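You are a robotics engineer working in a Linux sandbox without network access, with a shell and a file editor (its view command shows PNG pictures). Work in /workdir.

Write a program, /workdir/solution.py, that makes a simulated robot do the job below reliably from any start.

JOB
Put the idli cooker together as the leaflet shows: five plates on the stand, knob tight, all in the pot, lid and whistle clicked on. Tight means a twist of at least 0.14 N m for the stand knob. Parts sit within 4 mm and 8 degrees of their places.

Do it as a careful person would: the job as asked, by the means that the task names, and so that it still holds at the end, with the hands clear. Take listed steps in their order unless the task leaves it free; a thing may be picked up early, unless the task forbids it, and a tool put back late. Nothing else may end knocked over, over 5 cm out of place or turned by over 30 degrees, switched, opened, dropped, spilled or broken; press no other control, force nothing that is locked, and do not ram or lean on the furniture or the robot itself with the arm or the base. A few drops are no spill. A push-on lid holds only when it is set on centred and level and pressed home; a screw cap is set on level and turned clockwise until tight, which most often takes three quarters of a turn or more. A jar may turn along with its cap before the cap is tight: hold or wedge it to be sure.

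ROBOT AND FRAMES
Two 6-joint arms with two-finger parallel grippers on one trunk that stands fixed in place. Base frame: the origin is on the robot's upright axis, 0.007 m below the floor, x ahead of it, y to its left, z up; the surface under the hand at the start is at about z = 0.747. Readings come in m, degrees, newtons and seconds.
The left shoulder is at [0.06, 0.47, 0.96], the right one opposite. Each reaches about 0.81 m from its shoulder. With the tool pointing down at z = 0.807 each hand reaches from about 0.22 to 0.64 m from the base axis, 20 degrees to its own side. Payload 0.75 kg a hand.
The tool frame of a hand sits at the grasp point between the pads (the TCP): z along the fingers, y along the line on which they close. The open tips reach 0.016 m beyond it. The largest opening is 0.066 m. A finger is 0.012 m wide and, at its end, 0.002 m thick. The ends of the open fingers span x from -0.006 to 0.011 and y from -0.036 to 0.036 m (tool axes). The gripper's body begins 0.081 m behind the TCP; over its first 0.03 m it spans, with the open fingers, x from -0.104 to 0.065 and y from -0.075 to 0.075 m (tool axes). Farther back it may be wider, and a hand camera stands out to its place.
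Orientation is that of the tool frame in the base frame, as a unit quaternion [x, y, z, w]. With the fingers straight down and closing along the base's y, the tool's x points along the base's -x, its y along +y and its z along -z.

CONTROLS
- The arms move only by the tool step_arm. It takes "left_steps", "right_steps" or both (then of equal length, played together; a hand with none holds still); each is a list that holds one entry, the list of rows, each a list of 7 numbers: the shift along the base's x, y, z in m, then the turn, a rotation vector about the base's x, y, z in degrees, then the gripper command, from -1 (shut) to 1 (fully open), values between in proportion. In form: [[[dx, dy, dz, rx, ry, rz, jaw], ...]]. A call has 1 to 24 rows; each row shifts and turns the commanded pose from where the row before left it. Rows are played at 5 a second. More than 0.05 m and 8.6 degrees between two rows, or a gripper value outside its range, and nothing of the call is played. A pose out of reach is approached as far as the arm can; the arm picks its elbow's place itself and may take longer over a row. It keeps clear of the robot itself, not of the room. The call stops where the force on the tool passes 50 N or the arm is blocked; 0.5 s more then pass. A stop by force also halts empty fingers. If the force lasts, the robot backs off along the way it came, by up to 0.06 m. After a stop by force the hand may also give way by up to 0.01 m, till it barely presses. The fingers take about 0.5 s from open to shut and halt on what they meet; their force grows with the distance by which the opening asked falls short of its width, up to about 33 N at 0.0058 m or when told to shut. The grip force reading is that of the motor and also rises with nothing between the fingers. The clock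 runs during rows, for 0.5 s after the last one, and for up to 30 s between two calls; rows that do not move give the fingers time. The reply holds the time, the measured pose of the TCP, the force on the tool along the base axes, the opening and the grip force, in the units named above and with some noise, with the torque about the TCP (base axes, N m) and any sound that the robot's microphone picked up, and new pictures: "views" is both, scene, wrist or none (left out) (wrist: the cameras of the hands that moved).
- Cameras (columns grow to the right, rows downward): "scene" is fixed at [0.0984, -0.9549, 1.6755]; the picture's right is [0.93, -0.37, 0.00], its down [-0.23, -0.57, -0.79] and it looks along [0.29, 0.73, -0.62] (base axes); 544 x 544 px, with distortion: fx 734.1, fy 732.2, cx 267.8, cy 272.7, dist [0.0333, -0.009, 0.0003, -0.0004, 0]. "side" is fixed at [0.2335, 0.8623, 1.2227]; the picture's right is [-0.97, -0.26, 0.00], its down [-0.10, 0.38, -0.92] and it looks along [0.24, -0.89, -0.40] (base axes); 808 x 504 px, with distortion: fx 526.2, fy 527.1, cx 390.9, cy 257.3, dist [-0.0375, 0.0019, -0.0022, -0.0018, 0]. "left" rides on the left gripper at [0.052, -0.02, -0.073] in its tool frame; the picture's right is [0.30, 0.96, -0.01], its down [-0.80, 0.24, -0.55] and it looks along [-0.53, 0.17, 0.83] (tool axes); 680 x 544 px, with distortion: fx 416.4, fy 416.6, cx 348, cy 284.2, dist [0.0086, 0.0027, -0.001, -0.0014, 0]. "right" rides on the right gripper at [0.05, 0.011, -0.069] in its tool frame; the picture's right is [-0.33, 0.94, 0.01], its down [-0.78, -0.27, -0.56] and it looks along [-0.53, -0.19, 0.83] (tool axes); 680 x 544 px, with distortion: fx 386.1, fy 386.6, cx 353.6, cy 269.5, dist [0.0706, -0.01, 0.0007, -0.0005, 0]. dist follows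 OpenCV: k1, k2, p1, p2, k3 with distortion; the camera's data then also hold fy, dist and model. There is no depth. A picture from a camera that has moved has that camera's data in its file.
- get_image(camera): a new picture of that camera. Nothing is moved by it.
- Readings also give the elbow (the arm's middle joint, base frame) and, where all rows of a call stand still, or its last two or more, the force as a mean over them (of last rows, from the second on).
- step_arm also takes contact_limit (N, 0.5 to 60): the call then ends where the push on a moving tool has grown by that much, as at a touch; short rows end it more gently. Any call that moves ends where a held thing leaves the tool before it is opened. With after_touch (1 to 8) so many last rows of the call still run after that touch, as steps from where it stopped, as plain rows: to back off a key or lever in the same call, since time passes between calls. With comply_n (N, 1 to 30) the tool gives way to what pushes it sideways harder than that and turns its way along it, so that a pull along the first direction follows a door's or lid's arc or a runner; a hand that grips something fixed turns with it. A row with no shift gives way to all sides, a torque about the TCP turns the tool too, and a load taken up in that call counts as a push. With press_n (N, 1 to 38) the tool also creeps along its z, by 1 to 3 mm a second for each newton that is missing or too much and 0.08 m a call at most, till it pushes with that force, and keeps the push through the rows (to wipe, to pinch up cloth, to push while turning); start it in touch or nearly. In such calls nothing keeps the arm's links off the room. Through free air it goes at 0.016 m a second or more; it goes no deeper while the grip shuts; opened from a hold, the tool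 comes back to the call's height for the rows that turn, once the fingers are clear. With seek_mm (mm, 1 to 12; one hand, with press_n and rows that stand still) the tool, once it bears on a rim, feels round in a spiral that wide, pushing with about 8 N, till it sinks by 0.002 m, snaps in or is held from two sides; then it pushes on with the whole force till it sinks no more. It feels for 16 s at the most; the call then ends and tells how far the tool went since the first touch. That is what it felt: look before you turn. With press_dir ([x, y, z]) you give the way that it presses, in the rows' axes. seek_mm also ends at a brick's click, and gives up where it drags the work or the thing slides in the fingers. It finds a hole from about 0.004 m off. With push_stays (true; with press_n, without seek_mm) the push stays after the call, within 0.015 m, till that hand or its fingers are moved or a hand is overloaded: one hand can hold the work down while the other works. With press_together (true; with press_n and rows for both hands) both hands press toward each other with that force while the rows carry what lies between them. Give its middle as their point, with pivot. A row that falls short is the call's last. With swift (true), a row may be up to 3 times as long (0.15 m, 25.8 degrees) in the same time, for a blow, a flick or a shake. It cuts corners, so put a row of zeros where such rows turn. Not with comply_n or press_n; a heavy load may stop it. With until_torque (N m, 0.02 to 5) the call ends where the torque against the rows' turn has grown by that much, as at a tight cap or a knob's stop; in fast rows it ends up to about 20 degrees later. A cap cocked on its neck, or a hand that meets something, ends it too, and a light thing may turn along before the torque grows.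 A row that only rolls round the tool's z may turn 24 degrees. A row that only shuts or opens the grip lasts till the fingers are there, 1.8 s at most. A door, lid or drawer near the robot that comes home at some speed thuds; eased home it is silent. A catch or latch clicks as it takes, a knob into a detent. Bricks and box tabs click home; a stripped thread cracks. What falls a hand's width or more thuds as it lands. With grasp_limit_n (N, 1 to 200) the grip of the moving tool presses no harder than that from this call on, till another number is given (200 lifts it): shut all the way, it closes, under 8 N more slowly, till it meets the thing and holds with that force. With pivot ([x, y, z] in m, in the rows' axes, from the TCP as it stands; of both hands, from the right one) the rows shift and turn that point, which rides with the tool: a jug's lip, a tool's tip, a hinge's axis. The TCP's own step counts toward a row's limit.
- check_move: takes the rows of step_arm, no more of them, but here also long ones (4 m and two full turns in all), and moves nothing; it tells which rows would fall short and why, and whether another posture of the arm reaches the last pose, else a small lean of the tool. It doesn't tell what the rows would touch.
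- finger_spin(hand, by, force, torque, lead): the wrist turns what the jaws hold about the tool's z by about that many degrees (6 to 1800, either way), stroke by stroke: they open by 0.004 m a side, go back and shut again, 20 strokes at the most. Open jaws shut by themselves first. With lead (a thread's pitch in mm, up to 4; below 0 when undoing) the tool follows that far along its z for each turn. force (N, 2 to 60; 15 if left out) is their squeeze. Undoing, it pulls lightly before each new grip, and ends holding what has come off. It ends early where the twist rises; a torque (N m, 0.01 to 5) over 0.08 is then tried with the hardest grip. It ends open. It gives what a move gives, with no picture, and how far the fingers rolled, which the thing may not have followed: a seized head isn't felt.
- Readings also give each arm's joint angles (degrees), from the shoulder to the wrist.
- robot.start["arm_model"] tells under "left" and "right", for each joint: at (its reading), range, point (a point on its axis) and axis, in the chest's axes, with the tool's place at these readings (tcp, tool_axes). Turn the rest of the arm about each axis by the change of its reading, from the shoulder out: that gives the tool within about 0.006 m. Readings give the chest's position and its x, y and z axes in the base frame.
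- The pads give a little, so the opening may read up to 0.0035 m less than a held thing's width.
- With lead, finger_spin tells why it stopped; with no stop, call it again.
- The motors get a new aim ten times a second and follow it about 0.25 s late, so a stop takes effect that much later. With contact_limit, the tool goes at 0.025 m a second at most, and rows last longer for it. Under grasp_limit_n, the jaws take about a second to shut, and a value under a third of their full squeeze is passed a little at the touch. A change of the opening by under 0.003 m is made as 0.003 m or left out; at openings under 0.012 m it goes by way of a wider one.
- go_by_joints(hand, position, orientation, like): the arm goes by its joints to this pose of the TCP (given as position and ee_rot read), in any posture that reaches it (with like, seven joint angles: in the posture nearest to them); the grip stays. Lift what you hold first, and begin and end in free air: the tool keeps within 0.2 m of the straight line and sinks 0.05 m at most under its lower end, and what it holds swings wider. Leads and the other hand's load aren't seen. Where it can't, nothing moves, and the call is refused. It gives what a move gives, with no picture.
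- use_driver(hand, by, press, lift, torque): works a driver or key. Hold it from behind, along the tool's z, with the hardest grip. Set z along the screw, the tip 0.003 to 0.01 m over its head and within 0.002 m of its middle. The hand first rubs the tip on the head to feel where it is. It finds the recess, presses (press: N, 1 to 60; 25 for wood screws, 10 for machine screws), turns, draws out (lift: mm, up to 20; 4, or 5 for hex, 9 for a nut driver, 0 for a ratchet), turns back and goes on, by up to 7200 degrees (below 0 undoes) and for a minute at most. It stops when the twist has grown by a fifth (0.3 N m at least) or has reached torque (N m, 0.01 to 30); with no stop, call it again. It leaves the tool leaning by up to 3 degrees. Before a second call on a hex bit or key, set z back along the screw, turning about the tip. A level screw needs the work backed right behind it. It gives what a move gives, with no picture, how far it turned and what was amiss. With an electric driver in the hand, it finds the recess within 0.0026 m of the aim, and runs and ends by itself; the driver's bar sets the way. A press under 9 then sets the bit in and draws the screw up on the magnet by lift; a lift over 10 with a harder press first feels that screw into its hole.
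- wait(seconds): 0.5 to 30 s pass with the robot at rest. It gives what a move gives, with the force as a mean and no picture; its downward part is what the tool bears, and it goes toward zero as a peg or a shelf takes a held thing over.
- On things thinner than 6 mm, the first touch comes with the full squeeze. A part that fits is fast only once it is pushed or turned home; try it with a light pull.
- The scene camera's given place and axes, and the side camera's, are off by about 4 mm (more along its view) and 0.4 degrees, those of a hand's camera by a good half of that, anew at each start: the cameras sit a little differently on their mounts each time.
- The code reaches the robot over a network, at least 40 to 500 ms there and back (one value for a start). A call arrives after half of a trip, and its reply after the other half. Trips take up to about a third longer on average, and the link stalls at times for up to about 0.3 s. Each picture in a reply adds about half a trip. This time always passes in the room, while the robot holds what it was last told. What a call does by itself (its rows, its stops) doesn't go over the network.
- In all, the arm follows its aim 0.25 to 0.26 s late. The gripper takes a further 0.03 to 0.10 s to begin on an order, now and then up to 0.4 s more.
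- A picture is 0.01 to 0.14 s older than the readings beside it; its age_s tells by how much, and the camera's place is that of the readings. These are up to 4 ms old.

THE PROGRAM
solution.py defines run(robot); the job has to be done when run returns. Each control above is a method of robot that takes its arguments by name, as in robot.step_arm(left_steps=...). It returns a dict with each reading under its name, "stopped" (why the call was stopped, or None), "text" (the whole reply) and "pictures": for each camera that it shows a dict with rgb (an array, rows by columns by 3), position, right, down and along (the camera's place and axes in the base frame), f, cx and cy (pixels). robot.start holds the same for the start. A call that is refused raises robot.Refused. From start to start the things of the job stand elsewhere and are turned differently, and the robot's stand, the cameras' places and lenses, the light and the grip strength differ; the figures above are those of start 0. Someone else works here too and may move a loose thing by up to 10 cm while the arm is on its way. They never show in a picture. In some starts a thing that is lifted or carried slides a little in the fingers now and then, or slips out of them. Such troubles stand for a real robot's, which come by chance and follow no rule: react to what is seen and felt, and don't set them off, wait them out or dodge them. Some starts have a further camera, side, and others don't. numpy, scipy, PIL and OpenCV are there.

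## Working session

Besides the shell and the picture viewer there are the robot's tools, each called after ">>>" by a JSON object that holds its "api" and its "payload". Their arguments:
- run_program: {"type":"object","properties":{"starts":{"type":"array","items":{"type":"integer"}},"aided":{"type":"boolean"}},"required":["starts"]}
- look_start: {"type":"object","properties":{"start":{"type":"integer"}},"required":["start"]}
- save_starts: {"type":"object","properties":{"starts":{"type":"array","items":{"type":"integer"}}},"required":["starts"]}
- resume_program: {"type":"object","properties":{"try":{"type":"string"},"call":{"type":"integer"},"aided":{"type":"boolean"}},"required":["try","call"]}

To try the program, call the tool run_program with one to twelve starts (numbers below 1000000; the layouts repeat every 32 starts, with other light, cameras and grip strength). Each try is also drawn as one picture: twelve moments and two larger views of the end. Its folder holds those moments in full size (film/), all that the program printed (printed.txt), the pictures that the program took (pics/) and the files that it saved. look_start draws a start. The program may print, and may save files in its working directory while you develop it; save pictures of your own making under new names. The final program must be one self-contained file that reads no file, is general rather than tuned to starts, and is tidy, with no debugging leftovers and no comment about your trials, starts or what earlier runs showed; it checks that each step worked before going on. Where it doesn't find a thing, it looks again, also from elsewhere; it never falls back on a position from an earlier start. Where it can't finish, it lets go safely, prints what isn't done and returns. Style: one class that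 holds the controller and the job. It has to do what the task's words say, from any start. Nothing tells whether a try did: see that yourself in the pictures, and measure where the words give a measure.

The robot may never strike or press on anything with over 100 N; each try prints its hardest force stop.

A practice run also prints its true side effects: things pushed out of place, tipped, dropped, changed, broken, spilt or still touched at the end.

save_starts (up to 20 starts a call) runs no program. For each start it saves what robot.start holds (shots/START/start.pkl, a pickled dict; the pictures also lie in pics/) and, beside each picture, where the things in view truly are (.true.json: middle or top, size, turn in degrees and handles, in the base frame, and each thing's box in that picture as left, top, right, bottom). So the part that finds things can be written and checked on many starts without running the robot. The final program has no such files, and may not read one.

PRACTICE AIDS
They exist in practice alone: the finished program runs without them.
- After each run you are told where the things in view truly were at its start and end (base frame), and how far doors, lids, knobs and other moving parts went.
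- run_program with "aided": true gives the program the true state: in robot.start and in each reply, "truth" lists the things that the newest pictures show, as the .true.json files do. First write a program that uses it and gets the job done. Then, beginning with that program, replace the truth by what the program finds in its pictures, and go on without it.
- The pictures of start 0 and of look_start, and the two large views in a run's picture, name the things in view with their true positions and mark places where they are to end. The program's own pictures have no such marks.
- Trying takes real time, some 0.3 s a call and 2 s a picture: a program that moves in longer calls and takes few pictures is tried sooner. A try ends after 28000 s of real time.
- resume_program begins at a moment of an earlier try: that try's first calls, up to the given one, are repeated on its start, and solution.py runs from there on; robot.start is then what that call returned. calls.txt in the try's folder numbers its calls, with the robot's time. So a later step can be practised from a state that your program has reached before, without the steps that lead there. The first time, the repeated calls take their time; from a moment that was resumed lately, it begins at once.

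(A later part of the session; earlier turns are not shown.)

```bash
cd /workdir && cat src/p2_vis.py src/p3_cal.py
```

```text
# ------------------------------------------------------------------ vision

def to_pixels(view, points):
    """Pixels of points given in the camera's frame."""
    depth = np.maximum(points[..., 2], 1e-3)
    x, y = points[..., 0] / depth, points[..., 1] / depth
    r = np.minimum(x * x + y * y, 3)
    k1, k2, p1, p2, k3 = view.dist
    radial = 1 + r * (k1 + r * (k2 + r * k3))
    a, b = np.clip(x, -2, 2), np.clip(y, -2, 2)
    return np.stack([x * radial + 2 * p1 * a * b + p2 * (r + 2 * a * a),
                     y * radial + p1 * (r + 2 * b * b) + 2 * p2 * a * b], -1) * view.focal + view.centre


def project(view, points):
    return to_pixels(view, apply(inv(view.pose), points))


def on_level(view, pixels, height):
    """Where the rays through the pixels meet the level plane at that height."""
    lens = np.array([[view.focal[0], 0, view.centre[0]], [0, view.focal[1], view.centre[1]], [0, 0, 1]])
    flat = cv2.undistortPoints(np.array(pixels, float).reshape(-1, 1, 2), lens, view.dist).reshape(-1, 2)
    rays = np.c_[flat, np.ones(len(flat))] @ view.pose[:3, :3].T
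    return view.pose[:3, 3] + rays * ((height - view.pose[2, 3]) / np.minimum(rays[:, 2], -1e-3))[:, None]


def dark_spots(rgb):
    """Column, row and size of each small dark spot on a lighter ground."""
    grey = rgb.astype(np.float32).mean(2)
    logs = np.log(grey + 12)
    sizes = (1.2, 1.7, 2.4, 3.4, 4.8, 6.8, 9.6)
    layers = []
    for size in sizes:
        soft = cv2.GaussianBlur(logs, (0, 0), size)
        xx, yy = cv2.Sobel(soft, -1, 2, 0, ksize=1), cv2.Sobel(soft, -1, 0, 2, ksize=1)
        xy = cv2.Sobel(soft, -1, 1, 1, ksize=3) / 4
        layers.append(size * size * ((xx + yy) / 2 - np.hypot((xx - yy) / 2, xy)))
    layers = np.array(layers)
    best = layers.max(0)
    spots = []
    for y, x in zip(*np.nonzero((best == cv2.dilate(best, np.ones((5, 5)))) & (best > 0.045))):
        size = sizes[layers[:, y, x].argmax()]
        r = int(size * 2.2 + 1.5)
        if not (r <= x < grey.shape[1] - r and r <= y < grey.shape[0] - r):
            continue
        patch = grey[y - r:y + r + 1, x - r:x + r + 1]
        dy, dx = np.mgrid[-r:r + 1, -r:r + 1]
        reach = np.hypot(dx, dy)
        around = patch[(reach > r - 1) & (reach <= r + 0.3)]
        low, high = patch[reach <= size + 0.5].min(), np.median(around)
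        if high < max(30, low + 5) or around.min() < low + 0.45 * (high - low):
            continue
        weight = np.clip((high - patch) / (high - low) - 0.3, 0, 0.5) * (reach <= r)
        spots.append([x + np.average(dx, weights=weight), y + np.average(dy, weights=weight), size])
    return np.array(spots).reshape(-1, 3)


def fit_pose(view, pose, points, pixels, normals, guess, spread, scale, soft=0.6, rounds=5):
    """Robustly moves a pose till its model points meet the pixels along the normals.

    Gives the pose, the misses in pixels and the information matrix of the fit."""
    steps = np.vstack([np.zeros(6), np.eye(6) * 1e-6])
    back = inv(view.pose)
    for _ in range(rounds + 1):
        local = back @ nudged(pose, steps)
        seen = to_pixels(view, scale * points @ np.swapaxes(local[:, :3, :3], 1, 2) + local[:, None, :3, 3])
        misses = ((seen - pixels) * normals).sum(-1)
        slopes = (misses[1:] - misses[0]) / 1e-6
        weighted = slopes / (1 + (misses[0] / soft) ** 2) / PIXEL_NOISE**2
        info, last = weighted @ slopes.T, pose
        pull = weighted @ misses[0] + gap(pose, guess) / spread**2
        pose = nudged(pose, -np.linalg.solve(info + np.diag(spread**-2.0), pull))
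    return last, misses[0], info


def match_holes(view, guess, scale, spread, slack=3.5 * MM):
    """Fits a plate to the dark spots near where its holes should be."""
    pose, found = guess, None
    if not len(view.spots):
        return None
    for reach in (slack, 2.5 * MM, 1.2 * MM):
        places = apply(pose, scale * HOLES)
        density = view.focal[0] / np.maximum(apply(inv(view.pose), places)[:, 2], 0.02)
        miss = norm(project(view, places)[:, None] - view.spots[:, :2], axis=2)
        size = np.maximum(HOLE_SIZES * density, 1.2)[:, None]
        miss[(view.spots[:, 2] > 2.1 * size) | (view.spots[:, 2] < 0.35 * size)] = np.inf
        hit = np.nonzero(miss.min(1) < np.maximum(reach * density, 1.5))[0]
        if len(hit) < 4:
            return None
        pixels = view.spots[miss.argmin(1)[hit], :2]
        marks = np.repeat(HOLES[hit], 2, 0), np.repeat(pixels, 2, 0), np.tile(np.eye(2), (len(hit), 1))
        pose, misses, info = fit_pose(view, pose, *marks, guess, spread, scale, soft=reach * density.mean() / 2)
        good = norm(misses.reshape(-1, 2), axis=1) < np.maximum(0.7, 0.35 * MM * density[hit])
        found = Record(pose=pose, info=info, holes=hit[good], marks=marks, miss=np.sqrt(np.mean(misses**2)))
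    return found


def find_plates(view, floor, scale):
    """All plates in a picture, starting from their rows of three holes."""
    if len(view.spots) < 6:
        return []
    spots = on_level(view, view.spots[:, :2], floor + FACE)
    spots = spots[(norm(spots - view.pose[:3, 3], axis=1) < 0.5) & (spots[:, 0] < 0.8), :2]
    if len(spots) < 6:
        return []
    tree, guesses = cKDTree(spots), []
    for i, j in tree.query_pairs(24 * MM):
        middle, along = (spots[i] + spots[j]) / 2, spots[j] - spots[i]
        if norm(along) < 14 * MM or tree.query(middle)[0] > 1.3 * MM:
            continue
        for out in (along, -along):
            centre = middle - out * 41.8 / 18.2
            for row in (120 * DEG, 240 * DEG):
                pose = upright([*centre, floor], np.arctan2(out[1], out[0]) - row)
                size = norm(along) / (18.2 * MM)
                near, which = tree.query(apply(pose, size * HOLES[:8])[:, :2])
                if len(set(which[near < 14 * MM])) >= 5:
                    eye = view.pose[:3, 3]
                    pose[:3, 3] = eye + (pose[:3, 3] + [0, 0, FACE] - eye) * scale / size - [0, 0, FACE]
                    guesses.append((np.minimum(near, 10 * MM).sum(), pose, np.r_[out, 0] / norm(out)))
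    spread = np.r_[np.full(3, 0.03), np.full(3, 0.25)]
    plates = []
    for _, pose, along in sorted(guesses, key=lambda g: g[0])[:40]:
        if any(apart(pose, p.pose) < 0.1 and len(p.holes) >= 8 for p in plates):
            continue
        across, pivot = np.cross([0, 0, 1], along), pose[:3, 3] + [0, 0, FACE] + along * 41.8 * MM * scale
        leans = np.array([a * along + b * across for a in LEANS for b in LEANS])
        tries = frame(pivot, rot(leans)) @ frame(-pivot) @ pose
        local = inv(view.pose) @ tries
        pixels = to_pixels(view, scale * HOLES @ np.swapaxes(local[:, :3, :3], 1, 2) + local[:, None, :3, 3])
        near = cKDTree(view.spots[:, :2]).query(pixels)[0]
        plate = match_holes(view, tries[np.minimum(near, 8).sum(1).argmin()], scale, spread)
        if plate and len(plate.holes) >= 7 and tilt_of(plate.pose) < 30 * DEG:
            plates.append(plate)
    kept = []
    for plate in sorted(plates, key=lambda p: p.miss - len(p.holes)):
        if all(apart(plate.pose, other.pose) > 0.06 for other in kept):
            kept.append(plate)
    return kept


def tones(rgb):
    """Channels in which steel, anything that isn't black, and red stand out."""
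    r, g, b = np.moveaxis(np.log(cv2.GaussianBlur(rgb.astype(np.float32), (0, 0), 0.8) + 25), 2, 0)
    return {"steel": np.minimum(r, np.minimum(g, b)), "light": np.maximum(r, g), "red": r - np.maximum(g, b)}


def sample(image, pixels):
    pixels = np.asarray(pixels, np.float32)
    return cv2.remap(image, pixels[..., 0], pixels[..., 1], cv2.INTER_LINEAR)


def outline_marks(view, pose, outlines, scale, reach):
    """Points on a round thing's outlines with the edge pixels next to them and their normals,
    and how many of its points are in sight."""
    marks, in_sight = [], 0
    for tone, sign, circles in outlines:
        points = np.vstack([circle(radius * MM, z * MM, 90) for radius, z in circles])
        pixels = project(view, apply(pose, scale * points))
        normals = project(view, apply(pose @ upright([0, 0, 0], 0.01), scale * points)) - pixels
        normals = normals[:, ::-1] * [-1, 1] / (norm(normals, axis=1)[:, None] + 1e-9)
        span = np.clip(reach * view.focal[0] / norm(apply(pose, scale * points) - view.pose[:3, 3], axis=1), 2.5, 40)
        lines = pixels[:, None] + (np.linspace(-1, 1, 41) * span[:, None])[..., None] * normals[:, None]
        keep = sample(view.clear, lines).all(1)
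        if len(circles) > 1:
            keep &= np.isin(np.arange(len(points)), cv2.convexHull(pixels.astype(np.float32), returnPoints=False))
        values = sign * sample(view.tones[tone], lines)
        slopes = (values[:, 2:] - values[:, :-2]) * 10 / span[:, None]
        best = (slopes * np.hanning(79)[20:-20])[:, 1:-1].argmax(1) + 1
        a, b, c = (slopes[np.arange(len(best)), best + k] for k in (-1, 0, 1))
        offset = (best - 19 + np.clip((a - c) / np.minimum(2 * (a + c - 2 * b), -1e-9), -1, 1)) * span / 20
        found = keep & (b > 0.025) & (b >= np.maximum(a, c))
        marks.append((points[found], (pixels + offset[:, None] * normals)[found], normals[found]))
        in_sight += keep.sum()
    return [np.vstack(column) for column in zip(*marks)], in_sight


def match_outlines(view, guess, outlines, scale, spread, slack=6 * MM):
    """Fits a round thing to the edges near where its outlines should be."""
    pose = guess
    for reach in (slack, slack * 0.6, 2 * MM, 1.2 * MM):
        marks, in_sight = outline_marks(view, pose, outlines, scale, min(reach, slack))
        if len(marks[0]) < 15:
            return None
        density = view.focal[0] / norm(apply(pose, scale * marks[0]) - view.pose[:3, 3], axis=1).mean()
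        pose, misses, info = fit_pose(view, pose, *marks, guess, spread, scale, soft=max(0.4, reach * density / 5))
    good = abs(misses) < max(0.7, 0.4 * MM * density)
    return Record(pose=pose, info=info / 30, marks=[m[good] for m in marks], count=good.sum(),
                  share=good.sum() / in_sight)


# ------------------------------------------------------------- calibration

def whitener(info, floor):
    """Square root of an information matrix after adding independent noise."""
    capped = np.linalg.solve(np.eye(6) + info * floor**2, info)
    values, vectors = np.linalg.eigh((capped + capped.T) / 2)
    return np.sqrt(np.maximum(values, 0))[:, None] * vectors.T


def calibrate(arms, sightings, scale, board):
    """Adjusts the arms' faults, the parts' size, the board's height and the places where
    things were sighted so that all sightings agree. Gives the size and the height."""
    places = list({id(s.place): s.place for s in sightings}.values())
    index = {id(p): i for i, p in enumerate(places)}
    count = len(FAULT_SPREAD)
    first = len(arms) * count + 2
    steps = np.vstack([np.zeros(count + 1), np.eye(count + 1) * 1e-6])
    for soft in (30, 10, 4, 3, 3):
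        size = first + 6 * len(places)
        normal, pull = np.zeros((size, size)), np.zeros(size)

        def add(columns, slopes, miss, robust=True):
            weight = 1 / (1 + miss @ miss / soft**2) if robust else 1
            normal[np.ix_(columns, columns)] += weight * slopes.T @ slopes
            pull[columns] += weight * slopes.T @ miss

        add([0, 1], np.diag([1 / 0.03, 1 / 0.02]), np.array([(scale - 1) / 0.03, 0]), False)
        for number, arm in enumerate(arms):
            own = 2 + number * count + np.arange(count)
            add(own, np.diag(1 / FAULT_SPREAD), arm.faults / FAULT_SPREAD, False)
            seen = [s for s in sightings if s.arm is arm]
            if not seen:
                continue
            faults = (arm.faults + steps[:, 1:])[:, None]
            relative = np.array([s.relative for s in seen])
            relative = frame(relative[:, :3, 3] * (scale + steps[:, :1, None]), relative[:, :3, :3])
            poses = (true_tool(arm, np.array([s.q for s in seen]), faults)
                     @ nudged(np.array([s.mount for s in seen]), faults[..., :6]) @ relative)
            target = np.broadcast_to([s.place.pose for s in seen], poses.shape)
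            misses = gap(poses.reshape(-1, 4, 4), target.reshape(-1, 4, 4)).reshape(len(steps), -1, 6)
            for k, s in enumerate(seen):
                slopes = np.c_[(misses[1:, k] - misses[0, k]).T / 1e-6, -np.eye(6)]
                s.miss = s.weight @ misses[0, k]
                add(np.r_[0, own, first + 6 * index[id(s.place)] + np.arange(6)], s.weight @ slopes, s.miss)
        for i, place in enumerate(places):
            own = first + 6 * i + np.arange(6)
            add(own, np.eye(6) * 3, np.zeros(6))
            if place.level:
                add(own[3:5], np.eye(2) / (0.1 * DEG), np.array([-place.pose[1, 2], place.pose[0, 2]]) / (0.1 * DEG))
            if place.on_board:
                add([1, own[2]], np.array([[-1, 1]]) / (0.2 * MM), np.array([place.pose[2, 3] - board]) / (0.2 * MM))
        change = -np.linalg.solve(normal, pull)
        scale, board = scale + change[0], board + change[1]
        for number, arm in enumerate(arms):
            arm.faults = arm.faults + change[2 + number * count:][:count]
        for i, place in enumerate(places):
            place.pose = nudged(place.pose, change[first + 6 * i:][:6])
    return scale, board
```

```bash
cd /workdir && cat src/p4_ctl.py
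```

```text
class IdliCooker:
    """Controls the two arms and does the job."""

    def __init__(self, robot):
        self.robot = robot
        self.left, self.right = self.arms = [read_arm(robot.start, hand) for hand in ("left", "right")]
        self.scale, self.board = 1.0, 0.755
        self.things, self.sightings, self.views, self.sounds = [], [], [], []
        for arm in self.arms:
            arm.faults, arm.slack = np.zeros(len(FAULT_SPREAD)), np.array([0, 0.2, 0.15, 0, 0, 0]) * DEG
            arm.jaw, arm.held = 1.0, None
        self.read(robot.start)
        for arm in self.arms:
            arm.aim = arm.q - sag(arm, arm.q) + arm.slack
            self.view_of(arm, robot.start)

    # ------------------------------------------------------------ readings

    def call(self, control, **arguments):
        reply = getattr(self.robot, control)(**arguments)
        self.read(reply)
        return reply

    def read(self, reply):
        self.sounds += [str(value) for key, value in reply.items() if "sound" in key or "heard" in key]
        for arm in self.arms:
            if arm.name + "_position" in reply:
                arm.q = np.radians(reply[arm.name + "_joint angles"])[JOINTS]
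                arm.reading = frame(reply[arm.name + "_position"],
                                    Rotation.from_quat(reply[arm.name + "_ee_rot"]).as_matrix())
                arm.opening = reply[arm.name + "_width"]

    def tool(self, arm):
        """Where the tool truly is."""
        return true_tool(arm, arm.q, arm.faults) @ inv(chain(arm, arm.q)[0]) @ arm.reading

    def other(self, arm):
        return self.right if arm is self.left else self.left

    def view_of(self, arm, reply):
        """A hand camera's picture with all that is needed to measure in it."""
        picture = reply["pictures"][arm.name]
        axes = np.array([picture["right"], picture["down"], picture["along"]]).T
        camera = frame(picture["position"], rot(rotvec(axes)))
        arm.mount = inv(arm.reading) @ camera
        view = Record(arm=arm, q=arm.q.copy(), mount=inv(chain(arm, arm.q)[0]) @ camera,
                      rgb=np.ascontiguousarray(picture["rgb"], np.uint8),
                      focal=np.array([picture["f"], picture.get("fy", picture["f"])]),
                      centre=np.array([picture["cx"], picture["cy"]]),
                      dist=np.array(picture.get("dist", np.zeros(5)), float))
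        view.spots = dark_spots(view.rgb)
        view.clear = np.ones(view.rgb.shape[:2], np.uint8)
        view.pose = nudged(arm.mount, arm.faults[:6])
        for side in (-1, 1):
            outline = cv2.convexHull(project(view, finger_corners(arm.opening, side)[:30]).astype(np.int32))
            cv2.fillConvexPoly(view.clear, outline, 0)
        view.clear = cv2.erode(view.clear, np.ones((9, 9), np.uint8))
        return self.placed(view)

    def placed(self, view):
        """The view with its camera where the newest calibration puts it."""
        view.pose = true_tool(view.arm, view.q, view.arm.faults) @ nudged(view.mount, view.arm.faults[:6])
        return view

    def look(self, arm):
        still = [[[0.0] * 6 + [arm.jaw]]]
        return self.view_of(arm, self.call("step_arm", views="wrist", **{arm.name + "_steps": still}))

    # -------------------------------------------------------------- motion

    def play(self, arm, aims, **options):
        """Sends the joints' aims as rows. Tells whether all of them were played."""
        for first in range(0, len(aims), 24):
            part = aims[first:first + 24]
            poses = chain(arm, np.vstack([arm.aim, part]))[0]
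            rows = np.c_[gap(poses[1:], poses[:-1]) / [1, 1, 1, DEG, DEG, DEG], np.full(len(part), arm.jaw)]
            before = arm.aim - arm.q + sag(arm, arm.q)
            reply = self.call("step_arm", **{arm.name + "_steps": [rows.tolist()]}, **options)
            arm.aim, limit = part[-1], friction(arm, arm.q)
            arm.slack = np.clip(arm.slack + arm.aim - arm.q + sag(arm, arm.q) - before, -limit, limit)
            if reply["stopped"] or any("out of reach" in key for key in reply):
                arm.aim, arm.slack = arm.q, np.clip(sag(arm, arm.q), -limit, limit)
                return False
        return True

    def follow(self, arm, path, speed, **options):
        """Moves the joints along a path (changes from where they are), leading them by their friction."""
        tips = chain(arm, arm.q + path)[0]
        steps = gap(tips[1:], tips[:-1])
        effort = np.maximum.reduce([norm(steps[:, :3], axis=1) / (0.2 * speed), norm(steps[:, 3:], axis=1) / (6 * DEG),
                                    abs(np.diff(path, axis=0)).max(1) / (8 * DEG)])
        progress = np.r_[0, np.cumsum(effort)]
        count = int(np.ceil(progress[-1] + min(progress[-1], 3) + 1e-9))
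        paces = np.minimum(np.minimum(np.arange(1, count + 1), np.arange(count, 0, -1)), 4)
        times = np.cumsum(paces) / paces.sum() * progress[-1]
        lead, last, aims = arm.slack.copy(), np.zeros(6), [arm.aim]
        for change in np.array([np.interp(times, progress, column) for column in path.T]).T:
            moving = abs(change - last) > 0.03 * DEG
            lead[moving] = (friction(arm, arm.q + change) * np.sign(change - last))[moving]
            last[moving] = change[moving]
            aim = arm.aim + change + lead - arm.slack + sag(arm, arm.q) - sag(arm, arm.q + change)
            step = gap(*chain(arm, [aim, aims[-1]])[0])
            pieces = 1 + int(max(norm(step[:3]) / 0.047, norm(step[3:]) / (8.2 * DEG)))
            aims += list(np.linspace(aims[-1], aim, pieces + 1)[1:])
        return self.play(arm, np.array(aims[1:]), **options)

    def trace(self, arm, poses, speed, **options):
        q = joints_for(arm, poses)
        return self.follow(arm, q - q[0], speed, **options)

    def straight(self, arm, goal, speed=0.08, **options):
        return self.trace(arm, glide(self.tool(arm), goal), speed, **options)

    def settle(self, arm, goal, within=0.6 * MM, tries=10):
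        """Corrects the pose in small steps till the tool rests at the goal."""
        for _ in range(tries):
            miss = gap(goal, self.tool(arm))
            if norm(miss[:2]) < within and abs(miss[2]) < 1.7 * within and norm(miss[3:]) < within * 15:
                return True
            self.follow(arm, np.array([np.zeros(6), 0.8 * np.linalg.solve(jacobian(arm, arm.q), miss)]), 0.04)
        return False

    def set_opening(self, arm, opening, **options):
        arm.jaw = float(np.clip(2 * opening / FULL_OPENING - 1, -1, 1))
        self.play(arm, np.tile(arm.aim, (3, 1)), **options)

    def cylinders(self, things):
        """The things' bulk as rows of x, y, radius, foot and top in the base frame."""
        rows = []
        for thing in things:
            pose = thing.place.pose
            for x, y, radius, foot, top in np.array(BULK[thing.kind]) * MM * self.scale:
                ends = apply(pose, [[x, y, foot], [x, y, top]])
                lean = radius * np.sin(tilt_of(pose))
                rows.append([*ends.mean(0)[:2], radius + norm(ends[1, :2] - ends[0, :2]) / 2,
                             ends[:, 2].min() - lean, ends[:, 2].max() + lean])
        return np.array(rows).reshape(-1, 5)

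    def load_points(self, arm):
        """Points on the outside of what the hand carries, in the tool frame."""
        if not arm.held:
            return np.zeros((0, 3))
        points = []
        for thing, seat in [(arm.held, np.eye(4))] + arm.held.parts:
            for x, y, radius, foot, top in np.array(BULK[thing.kind]) * MM * self.scale:
                for z in np.linspace(foot, top, 2 + int((top - foot) / 0.04)):
                    points.append(apply(arm.grip @ seat, circle(radius, z, 6 + int(radius / 0.003)) + [x, y, 0]))
        return np.vstack(points)

    def room(self, arm, poses, points, ignore=()):
        """Least distance of points that ride with the tool from all else, for each pose."""
        cloud = points @ np.swapaxes(poses[..., :3, :3], -1, -2) + poses[..., None, :3, 3]
        riding = [arm.held] + [part for part, _ in arm.held.parts] if arm.held else []
        least = np.full(cloud.shape[:-1], 1.0)
        for x, y, radius, _, top in self.cylinders(t for t in self.things
                                                   if not any(t is u for u in (*ignore, *riding))):
            out, up = np.hypot(cloud[..., 0] - x, cloud[..., 1] - y) - radius, cloud[..., 2] - top
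            least = np.minimum(least, np.where(np.minimum(out, up) > 0, np.hypot(out, up), np.maximum(out, up)))
        least = np.minimum(least, self.back + 0.5 * (cloud[..., 2] - self.board) - cloud[..., 0])
        other = self.other(arm)
        joints = chain(other, other.q)[1]
        limbs = np.vstack([apply(self.tool(other), hand_points(other.opening)), np.linspace(joints[2], joints[4], 10)])
        from_other = cKDTree(limbs).query(cloud[..., ::3, :], distance_upper_bound=0.12)[0] - 0.04
        return np.minimum(least.min(-1), from_other.min(-1))

    def route(self, arm, goal, ignore=()):
        """Poses from here to the goal: up as far as needed, across, and down."""
        start = self.tool(arm)
        points = np.vstack([hand_points(arm.opening), self.load_points(arm)])
        ends = self.room(arm, np.array([start, goal]), points, ignore)
        best, best_room = None, -np.inf
        for height in max(start[2, 3], goal[2, 3]) + np.arange(0, 0.25, 0.025):
            tops = []
            for end in (start, goal):
                inward = np.r_[(arm.shoulder - end[:3, 3])[:2], 0]
                options = frame(np.linspace(0, 0.3, 21)[:, None] * inward) @ raised(end, height - end[2, 3])
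                need = min(leeway(arm, joints_for(arm, end)), 3 * DEG) - 1e-6
                tops.append(options[np.argmax(leeway(arm, joints_for(arm, options)) >= need)])
            ways = [glide(*tops, turn) for turn in (0, 2 * np.pi, -2 * np.pi)]
            ways.append(true_tool(arm, np.linspace(*joints_for(arm, np.array(tops)), 40), arm.faults))
            for way in ways:
                poses = np.concatenate([glide(start, tops[0]), way, glide(tops[1], goal)])
                q = joints_for(arm, poses)
                spare = leeway(arm, q)
                if spare.min() < min(0, spare[0], spare[-1]) - DEG or abs(np.diff(q, axis=0)).max() > 25 * DEG:
                    continue
                from_ends = norm(poses[:, None, :3, 3] - np.array([start, goal])[:, :3, 3], axis=2)
                wanted = np.minimum((np.minimum(ends, 0.02) - 2 * MM + 0.03 * from_ends).min(1), 0.02)
                lowest = (points @ poses[:, 2, :3].T).min(0) + poses[:, 2, 3]
                spare_room = min((self.room(arm, poses, points, ignore) - wanted).min(),
                                 lowest.min() + MM - min(lowest[0], lowest[-1], self.board + 0.01))
                if spare_room >= 0:
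                    return poses
                if spare_room > best_room + MM:
                    best, best_room = poses, spare_room
        return best if best_room > -0.015 else None

    def travel(self, arm, goal, ignore=()):
        """Goes to the goal round what is in the way."""
        for _ in range(3):
            poses = self.route(arm, goal, ignore)
            if poses is None:
                return False
            if self.trace(arm, poses, 0.1 if arm.held else 0.17):
                return True
        return False

    def park(self, arm):
        side = np.sign(arm.shoulder[1])
        goal = frame([0.34, 0.46 * side, 1.06], hand_axes(0.0, 0.0))
        if norm(gap(goal, self.tool(arm))[:3]) > 0.04:
            self.travel(arm, goal)

    def viewpoint(self, arm, target, distance, heading=None, tilt=0.0):
        """A free pose from which the hand's camera sees the target, near a wished heading and tilt."""
        if heading is None:
            heading = np.arctan2(*(target - arm.shoulder)[1::-1])
        turns, tilts, stretch = np.array(list(product(
            np.arange(-180, 180, 15) * DEG, np.arange(-30, 41, 10) * DEG, (1, 1.2, 1.45, 1.75)))).T
        camera = nudged(arm.mount, arm.faults[:6])
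        axes = hand_axes(heading + turns, tilts)
        spot = apply(camera, np.outer(distance * stretch, [0, -0.27, 0.96]))
        poses = frame(target - (axes @ spot[..., None])[..., 0], axes)
        cost = abs(turns) + 1.5 * abs(tilts - tilt) + 2.5 * (stretch - 1)
        cost[(leeway(arm, joints_for(arm, poses)) < 5 * DEG) | (poses[:, 2, 3] < self.board + 0.04)] = np.inf
        for i in np.argsort(cost)[:np.isfinite(cost).sum()]:
            if (self.room(arm, poses[i], hand_points(FULL_OPENING)) > 0.025
                    and not self.hidden((poses[i] @ camera)[:3, 3], target[None])[0]):
                return poses[i]
        return None

    def hidden(self, eye, points):
        """Which points the pot hides from the eye."""
        hide = np.zeros(len(points), bool)
        for x, y, radius, _, top in self.cylinders(t for t in self.things if t.kind == "pot")[:1]:
            rays = np.linspace(points, eye, 30)
            inside = (np.hypot(rays[..., 0] - x, rays[..., 1] - y) < radius + 0.01) & (rays[..., 2] < top)
            hide = inside.any(0) & ~inside[0]
        return hide

    def look_at(self, arm, target, distance, heading=None, tilt=0.0):
        pose = self.viewpoint(arm, np.asarray(target, float), distance, heading, tilt)
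        return self.look(arm) if pose is not None and self.travel(arm, pose) else None
```

```bash
cd /workdir && cat dev/mk.sh dev/devbase.py dev/aid.py dev/e4.py dev/lib.py dev/common.py dev/v1.py
```

```text
#!/bin/bash
cd /workdir/dev
cat /workdir/src/p*.py /workdir/dev/devbase.py "$@" > /workdir/solution.py
if [ -n "$CP" ]; then python3 -c "
import base64,zlib,glob
f=glob.glob('/workdir/runs/$CP')[0]; import sys; print(f,file=sys.stderr)
print('STATE=%r'%base64.b64encode(zlib.compress(open(f,'rb').read())))" >> /workdir/solution.py; fi
python3 -m py_compile /workdir/solution.py


import pickle, traceback, time
class Dev(IdliCooker):
    def __init__(s, robot):
        s.LOG=[]; s.tag='start'; s.out=open('out.txt','w'); s.truth={}; s.now=0
        np.set_printoptions(precision=1,suppress=True,linewidth=200)
        s.rec('start',{},robot.start)
        s.back=0.72
        super().__init__(robot)
    def say(s,*a): print('[%d t%.0f]'%(len(s.LOG)-1,s.now),*a,file=s.out); s.out.flush()
    def rec(s,name,kw,rep):
        d=dict(rep); d['pictures']={k:{a:(b if a!='rgb' else None) for a,b in v.items()} for k,v in rep.get('pictures',{}).items()}
        s.now=rep.get('time',s.now)
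        if rep.get('truth'): s.truth=rep['truth']
        s.LOG.append(dict(name=name,kw=kw,rep=d,tag=s.tag))
        if hasattr(s,'arms'): s.LOG[-1]['aim']={a.name:(a.aim.copy(),a.slack.copy()) for a in s.arms}
        std=('stopped','text','time','truth','pictures','chest','arm_model','taken','stops so far')
        for k,v in rep.items():
            if not k.startswith(std+('left_','right_')) and 'joints allow' not in k: s.say('   !!',k,':',v)
        if rep.get('stopped'): s.say('   STOP',rep['stopped'])
    def call(s,control,**kw):
        rep=super().call(control,**kw); s.rec(control,kw,rep); return rep
    def view_of(s,arm,reply):
        v=super().view_of(arm,reply); v.k=len(s.LOG)-1
        s.LOG[-1].setdefault('state',{})[arm.name]=dict(pose=v.pose,faults=arm.faults.copy(),scale=s.scale,board=s.board,tool=s.tool(arm))
        return v
    def save(s,name):
        st={k:v for k,v in s.__dict__.items() if k not in ('robot','LOG','out','views') and not callable(v)}
        pickle.dump(st,open('cp_%s_%d.pkl'%(name,len(s.LOG)-1),'wb'))
def run(robot):
    if 'STATE' in globals():
        import base64,zlib
        d=Dev.__new__(Dev); d.__dict__.update(pickle.loads(zlib.decompress(base64.b64decode(STATE))))
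        d.robot=robot; d.LOG=[]; d.views=[]; d.out=open('out.txt','w'); d.resumed=True; d.rec('start',{},robot.start)
        np.set_printoptions(precision=1,suppress=True,linewidth=200)
    else: d=Dev(robot); d.resumed=False
    try: main(d)
    except Exception: d.say(traceback.format_exc()); print(traceback.format_exc()[-400:])
    finally: pickle.dump(d.LOG,open('log.pkl','wb')); d.out.close()
KIND={'idli plate':'plate','idli stand':'stand','stand knob':'knob','whistle':'whistle','idli pot lid':'lid','idli pot':'pot'}
KIND={'idli plate':'plate','idli stand':'stand','stand knob':'knob','whistle':'whistle','idli pot lid':'lid','idli pot':'pot'}
az=lambda A,p:np.arctan2(*(p-A.shoulder)[1::-1])
def tpose(t): return upright([*t['centre'][:2],t['centre'][2]-t['size'][2]/2],np.radians(t['yaw']))
def setup(d,arms):
    for t in d.truth:
        if t['name'] in KIND: d.things.append(Record(kind=KIND[t['name']],parts=[],true=tpose(t),place=Record(pose=tpose(t),level=t['tilt']==0,on_board=t['tilt']==0,seen=False)))
        if t['name']=='green board': d.board=d.tboard=t['foot_top_z'][1]
    d.plates=plates=[t for t in d.things if t.kind=='plate']
    def note(v):
        if v is None: d.say('no view',d.tag); return
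        n=0
        for p in find_plates(v,d.board,d.scale):
            if not (1 in p.holes and 4 in p.holes): continue
            pl=[x.place for x in plates if apart(x.place.pose,p.pose)<0.06]
            if not pl: continue
            if not pl[0].seen: pl[0].pose=p.pose; pl[0].seen=True
            rel=inv(v.pose)@p.pose; rel[:3,3]/=d.scale; n+=1
            d.sightings.append(Record(arm=v.arm,q=v.q,mount=v.mount,relative=rel,place=pl[0],weight=whitener(p.info,SIGHTING_NOISE)))
        if n: d.scale,d.board=calibrate(d.arms,d.sightings,d.scale,d.board)
    d.note=note
    L,R=d.left,d.right
    d.park(R); d.tag='cal'
    plates.sort(key=lambda t:-t.place.pose[1,3])
    for i,(h,t,r) in enumerate([(0,0,.25)]*5+[(-130,0,.22),(-70,20,.2),(-20,-20,.25),(0,30,.2),(50,0,.17),(90,25,.24),(140,-20,.2),(150,10,.25)]):
        p=plates[i%5].place.pose[:3,3]; note(d.look_at(L,p,r,az(L,p)+h*DEG,t*DEG))
    if arms==2:
        d.park(L)
        for i,(h,t,r) in enumerate([(0,20,.25),(60,0,.25),(-60,0,.22),(0,0,.2),(120,0,.25),(-120,0,.25)]):
            p=plates[4-i%2].place.pose[:3,3]; note(d.look_at(R,p,r,az(R,p)+h*DEG,t*DEG))
    A=np.array([t.true[:2,3] for t in plates if t.place.level]); B=np.array([t.place.pose[:2,3] for t in plates if t.place.level])
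    a,b=A-A.mean(0),B-B.mean(0); th=np.arctan2((a[:,0]*b[:,1]-a[:,1]*b[:,0]).sum(),(a*b).sum())
    d.X=upright([*B.mean(0),d.board],th)@frame([*-A.mean(0),-d.tboard])
    d.say('align',np.degrees(th),(B.mean(0)-A.mean(0))*1e3,(d.board-d.tboard)*1e3,'scale %.4f'%d.scale)
    for t in d.things:
        if t.kind!='plate': t.place.pose=d.X@t.true
def shot(d,names=None,cam='scene'):
    r=d.call('get_image',camera=cam)
    for t in r.get('truth',[]):
        if t['name'] in KIND and (names is None or KIND[t['name']] in names): d.say('   T',t['name'],t['centre'],t['yaw'],t['tilt'],t['foot_top_z'])
def grasp_pose(d,thing,height,heading,tilt):
    P=thing.place.pose
    axes=P[:3,:3]@hand_axes(heading-yaw_of(P),tilt)
    return frame(apply(P,[0,0,height*d.scale])-axes@FINGERTIP,axes)
def err(d,arm,goal): return gap(d.tool(arm),goal)*[1e3,1e3,1e3,1/DEG,1/DEG,1/DEG]
def pick(d,arm,thing,height,heading,tilt,opening,**kw):
    G=grasp_pose(d,thing,height,heading,tilt)
    d.set_opening(arm,opening)
    d.say('travel',d.travel(arm,raised(G,0.03),[thing]),err(d,arm,raised(G,0.03)))
    d.settle(arm,raised(G,0.022),1.5*MM)
    d.straight(arm,raised(G,0.003),0.04); d.say('down',err(d,arm,G))
    d.say('settle',d.settle(arm,G),err(d,arm,G))
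    d.set_opening(arm,0,**kw); d.say('width %.1f'%(arm.opening*1e3),err(d,arm,G))
    arm.held=thing; arm.grip=inv(d.tool(arm))@thing.place.pose; arm.grip[1,3]=0
    d.straight(arm,raised(G,0.03),0.05); d.say('lifted',err(d,arm,raised(G,0.03)))
Dev.get=lambda d,k:[t for t in d.things if t.kind==k][0]
def F(d,a): r=d.LOG[-1]['rep']; return r[a.name+'_ft_force'],r[a.name+'_torque']
def best_heading(d,arm,thing,height,tilt,opening):
    h0=az(arm,thing.place.pose[:3,3]); c=[]
    for h in np.arange(-165,166,15)*DEG:
        G=grasp_pose(d,thing,height,h0+h,tilt)
        if leeway(arm,joints_for(arm,G))>0: c.append((min(d.room(arm,G,hand_points(opening),[thing]),0.02)-0.002*abs(h),h0+h))
    d.say('heading',max(c)); return max(c)[1]
def retruth(d,t):
    n=[k for k,v in KIND.items() if v==t.kind][0]
    t.place.pose=d.X@tpose([u for u in d.truth if u['name']==n][0])
def roll(d,arm,to,step=8,**kw):
    n=1+int(abs(to-arm.aim[5])/(step*DEG)); aims=np.tile(arm.aim,(n,1)); aims[:,5]=np.linspace(arm.aim[5],to,n+1)[1:]
    return d.play(arm,aims,**kw)
def lean(d,arm,depth):
    dq=np.linalg.solve(jacobian(arm,arm.q),[0,0,-depth,0,0,0]); dq[5]=0
    dq[1]+=friction(arm,arm.q)[1]-arm.slack[1]
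    d.play(arm,arm.aim+np.linspace(0,1,4+int(depth/0.004))[1:,None]*dq); return dq
def T(d,name): return [(t['centre'],t['yaw'],t['tilt']) for t in d.truth if t['name']==name]
def main(d):
    for t in d.truth:
        if t['name'] in KIND: d.things.append(Record(kind=KIND[t['name']],parts=[],place=Record(pose=upright([*t['centre'][:2],t['centre'][2]-t['size'][2]/2],np.radians(t['yaw'])))))
        if t['name']=='green board': d.board=t['foot_top_z'][1]
    plates=[t for t in d.things if t.kind=='plate']; get=lambda k:[t for t in d.things if t.kind==k][0]
    places=[]
    def note(v):
        if v is None: d.say('no view',d.tag); return
        n=0
        for p in find_plates(v,d.board,d.scale):
            if not (1 in p.holes and 4 in p.holes): continue
            pl=[x for x in places if apart(x.pose,p.pose)<0.06]
            if not pl: pl=[Record(pose=p.pose,level=True,on_board=True)]; places.append(pl[0])
            rel=inv(v.pose)@p.pose; rel[:3,3]/=d.scale; n+=1
            d.sightings.append(Record(arm=v.arm,q=v.q,mount=v.mount,relative=rel,place=pl[0],weight=whitener(p.info,SIGHTING_NOISE)))
        if n: d.scale,d.board=calibrate(d.arms,d.sightings,d.scale,d.board)
        d.say(d.tag,v.arm.name,n,'%.4f %.4f'%(d.scale,d.board),np.degrees(v.q))
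    L,R=d.left,d.right
    d.park(R)
    d.tag='over'
    for x,y in ((.36,.08),(.54,.12),(.54,.42),(.34,.44)): note(d.look_at(L,[x,y,d.board],0.33))
    d.tag='cal'
    plates.sort(key=lambda t:-t.place.pose[1,3])
    az=lambda A,p:np.arctan2(*(p-A.shoulder)[1::-1])
    for i,(h,t,r) in enumerate([(-130,0,.22),(-70,20,.2),(-20,-20,.25),(0,30,.2),(50,0,.17),(90,25,.24),(140,-20,.2),(150,10,.25)]):
        p=plates[i%5].place.pose[:3,3]; note(d.look_at(L,p,r,az(L,p)+h*DEG,t*DEG))
    def close(A,t):
        d.tag='close '+t.kind; p=t.place.pose[:3,3].copy()
        r={'plate':.16,'stand':.22,'knob':.15,'whistle':.15,'lid':.2,'pot':.2}[t.kind]
        if t.kind=='pot': p[2]+=0.15
        note(d.look_at(A,p,r)); note(d.look_at(A,p,r*.8,az(A,p)+40*DEG,20*DEG))
    rest=[]
    for t in d.things:
        if t.kind=='plate': continue
        (close(L,t) if t.place.pose[1,3]>0.02 else rest.append(t))
    d.park(L); d.tag='cal'
    for i,(h,t,r) in enumerate([(0,20,.25),(60,0,.25),(-60,0,.22),(0,0,.2)]):
        p=plates[4-i%2].place.pose[:3,3]; note(d.look_at(R,p,r,az(R,p)+h*DEG,t*DEG))
    d.tag='over'
    for x,y,r in ((.35,-.02,.33),(.35,-.25,.33),(.57,-.22,.38),(.56,-.05,.38)): note(d.look_at(R,[x,y,d.board],r))
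    d.tag='cal2'
    for i,(h,t,r) in enumerate([(-130,0,.25),(-70,20,.22),(70,-20,.25),(140,10,.25)]):
        p=get('lid').place.pose[:3,3]; note(d.look_at(R,p,r,az(R,p)+h*DEG,t*DEG))
    for t in rest: close(R,t)
import os
os.environ['OMP_NUM_THREADS']='1'; os.environ['OPENBLAS_NUM_THREADS']='1'
from common import *
for _f in sorted(glob.glob('/workdir/src/p*.py')): exec(compile(open(_f).read(),_f,'exec'))
np.set_printoptions(linewidth=220,suppress=True,precision=2)
def mkview(p):
    rgb=p['rgb'] if p.get('rgb') is not None else rd(p['file'])
    T=frame(p['position'],rot(rotvec(np.array([p['right'],p['down'],p['along']]).T)))
    return Record(rgb=rgb,read=T,pose=T,focal=np.array([p['f'],p['fy']]),centre=np.array([p['cx'],p['cy']]),dist=np.array(p['dist'],float),spots=dark_spots(rgb))
KIND={'idli plate':'plate','idli stand':'stand','stand knob':'knob','whistle':'whistle','idli pot lid':'lid','idli pot':'pot'}
class Fake:
    def __init__(s,start): s.start=start
def replay(run,tags=None):
    """views with the run's last calibration, and the truth"""
    L=load(run)
    def rep(e): r=dict(e['rep']); r['pictures']={c:withrgb(p) for c,p in r['pictures'].items() if c in('left','right')}; return r
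    d=IdliCooker(Fake(rep(L[0]))); V=[]; T={}
    for e in L:
        for h,st in e.get('state',{}).items(): getattr(d,h).faults=st['faults']; d.scale=st['scale']; d.board=st['board']
    for k,e in enumerate(L):
        for t in e['rep'].get('truth',[]):
            if t['name'] in KIND and t['name']!='idli plate': T[KIND[t['name']]]=t
            if t['name']=='green board': T['board']=t
        for h in e.get('state',{}):
            if k and (tags is None or e['tag'].startswith(tags)):
                r=rep(e); d.read(r); v=d.view_of(getattr(d,h),r); v.tones=tones(v.rgb); v.tag=e['tag']; v.k=k; v.T=dict(T); v.truth=r.get('truth'); V.append(v)
    return d,V
def tguess(d,v,kind):
    t=v.T[kind]; return upright([*t['centre'][:2],t['foot_top_z'][0]-v.T['board']['foot_top_z'][1]+d.board],np.radians(t['yaw']))
def draw(v,pose,circles,scale,im=None,col=(255,0,255),z=1):
    im=v.rgb.copy() if im is None else im
    for r,h in circles:
        for p in project(v,apply(pose,scale*circle(r*MM,h*MM,60))): cv2.circle(im,(int((p[0]+.5)*z),int((p[1]+.5)*z)),1,col,-1)
    return im
def crop(v,pose,circles,scale,size=400,pad=1.25):
    px=project(v,apply(pose,scale*np.vstack([circle(r*MM,h*MM,30) for r,h in circles]))); c=(px.min(0)+px.max(0))/2; w=(px.max(0)-px.min(0)).max()*pad
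    z=size/w; M=np.array([[z,0,size/2-c[0]*z],[0,z,size/2-c[1]*z]]); im=cv2.warpAffine(v.rgb,M,(size,size),flags=cv2.INTER_CUBIC)
    im=(255*(im/255.)**0.6).astype(np.uint8)
    for i,(r,h) in enumerate(circles):
        for p in project(v,apply(pose,scale*circle(r*MM,h*MM,40)))@M[:,:2].T+M[:,2]: cv2.circle(im,(int(round(p[0])),int(round(p[1]))),1,[(255,0,255),(0,255,255),(255,255,0),(0,0,255),(255,0,0)][i%5],-1)
    return im
RUNS=['008_start%d'%s for s in (1,2,5,9,12,20,27,31)]+['007_start19']
import json,glob,pickle,numpy as np,cv2,os
def truth(s):
    T=[]
    for c in ('scene','side','left','right'):
        f=f'/workdir/shots/{s}/pics/000_{c}.true.json'
        if os.path.exists(f):
            for t in json.load(open(f))['things']:
                if not any(u['name']==t['name'] and u.get('centre')==t.get('centre') for u in T): T.append(t)
    return T
def start(s): return pickle.load(open(f'/workdir/shots/{s}/start.pkl','rb'))
def mosaic(ims,cols,out,scale=1.0):
    h=max(i.shape[0] for i in ims); w=max(i.shape[1] for i in ims)
    rows=(len(ims)+cols-1)//cols
    M=np.zeros((rows*h,cols*w,3),np.uint8)
    for k,i in enumerate(ims):
        if i.ndim==2: i=np.dstack([i]*3)
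        M[k//cols*h:k//cols*h+i.shape[0],k%cols*w:k%cols*w+i.shape[1]]=i
    if scale!=1: M=cv2.resize(M,None,fx=scale,fy=scale,interpolation=cv2.INTER_AREA if scale<1 else cv2.INTER_CUBIC)
    cv2.imwrite(out,M[...,::-1])
def rd(f): return cv2.imread(f)[...,::-1].copy()
def pics(run,cam='*'): return sorted(glob.glob(f'/workdir/runs/{run}*/pics/*_{cam}.png'))
def load(run):
    d=glob.glob(f'/workdir/runs/{run}')[0]
    L=pickle.load(open(d+'/log.pkl','rb'))
    files={c:sorted(glob.glob(d+f'/pics/*_{c}.png'),key=lambda f:int(os.path.basename(f).split('_')[0])) for c in ('left','right','scene','side')}
    for e in L:
        for c,p in e['rep']['pictures'].items():
            p['file']=files[c].pop(0) if files[c] else None
    return L
def withrgb(p):
    p=dict(p); p['rgb']=rd(p['file']); return p
import sys
from common import *
tag=sys.argv[1]; runs=sys.argv[2].split(','); cols=int(sys.argv[3]); sc=float(sys.argv[4]); sel=eval(sys.argv[5]) if len(sys.argv)>5 else slice(None)
ims=[]
for r in runs:
    L=load(r)
    x=[rd(p['file']) for e in L if e['tag']==tag for c,p in e['rep']['pictures'].items() if c in('left','right')]
    ims+=x[sel]
mosaic(ims,cols,'m0.png',sc)
```

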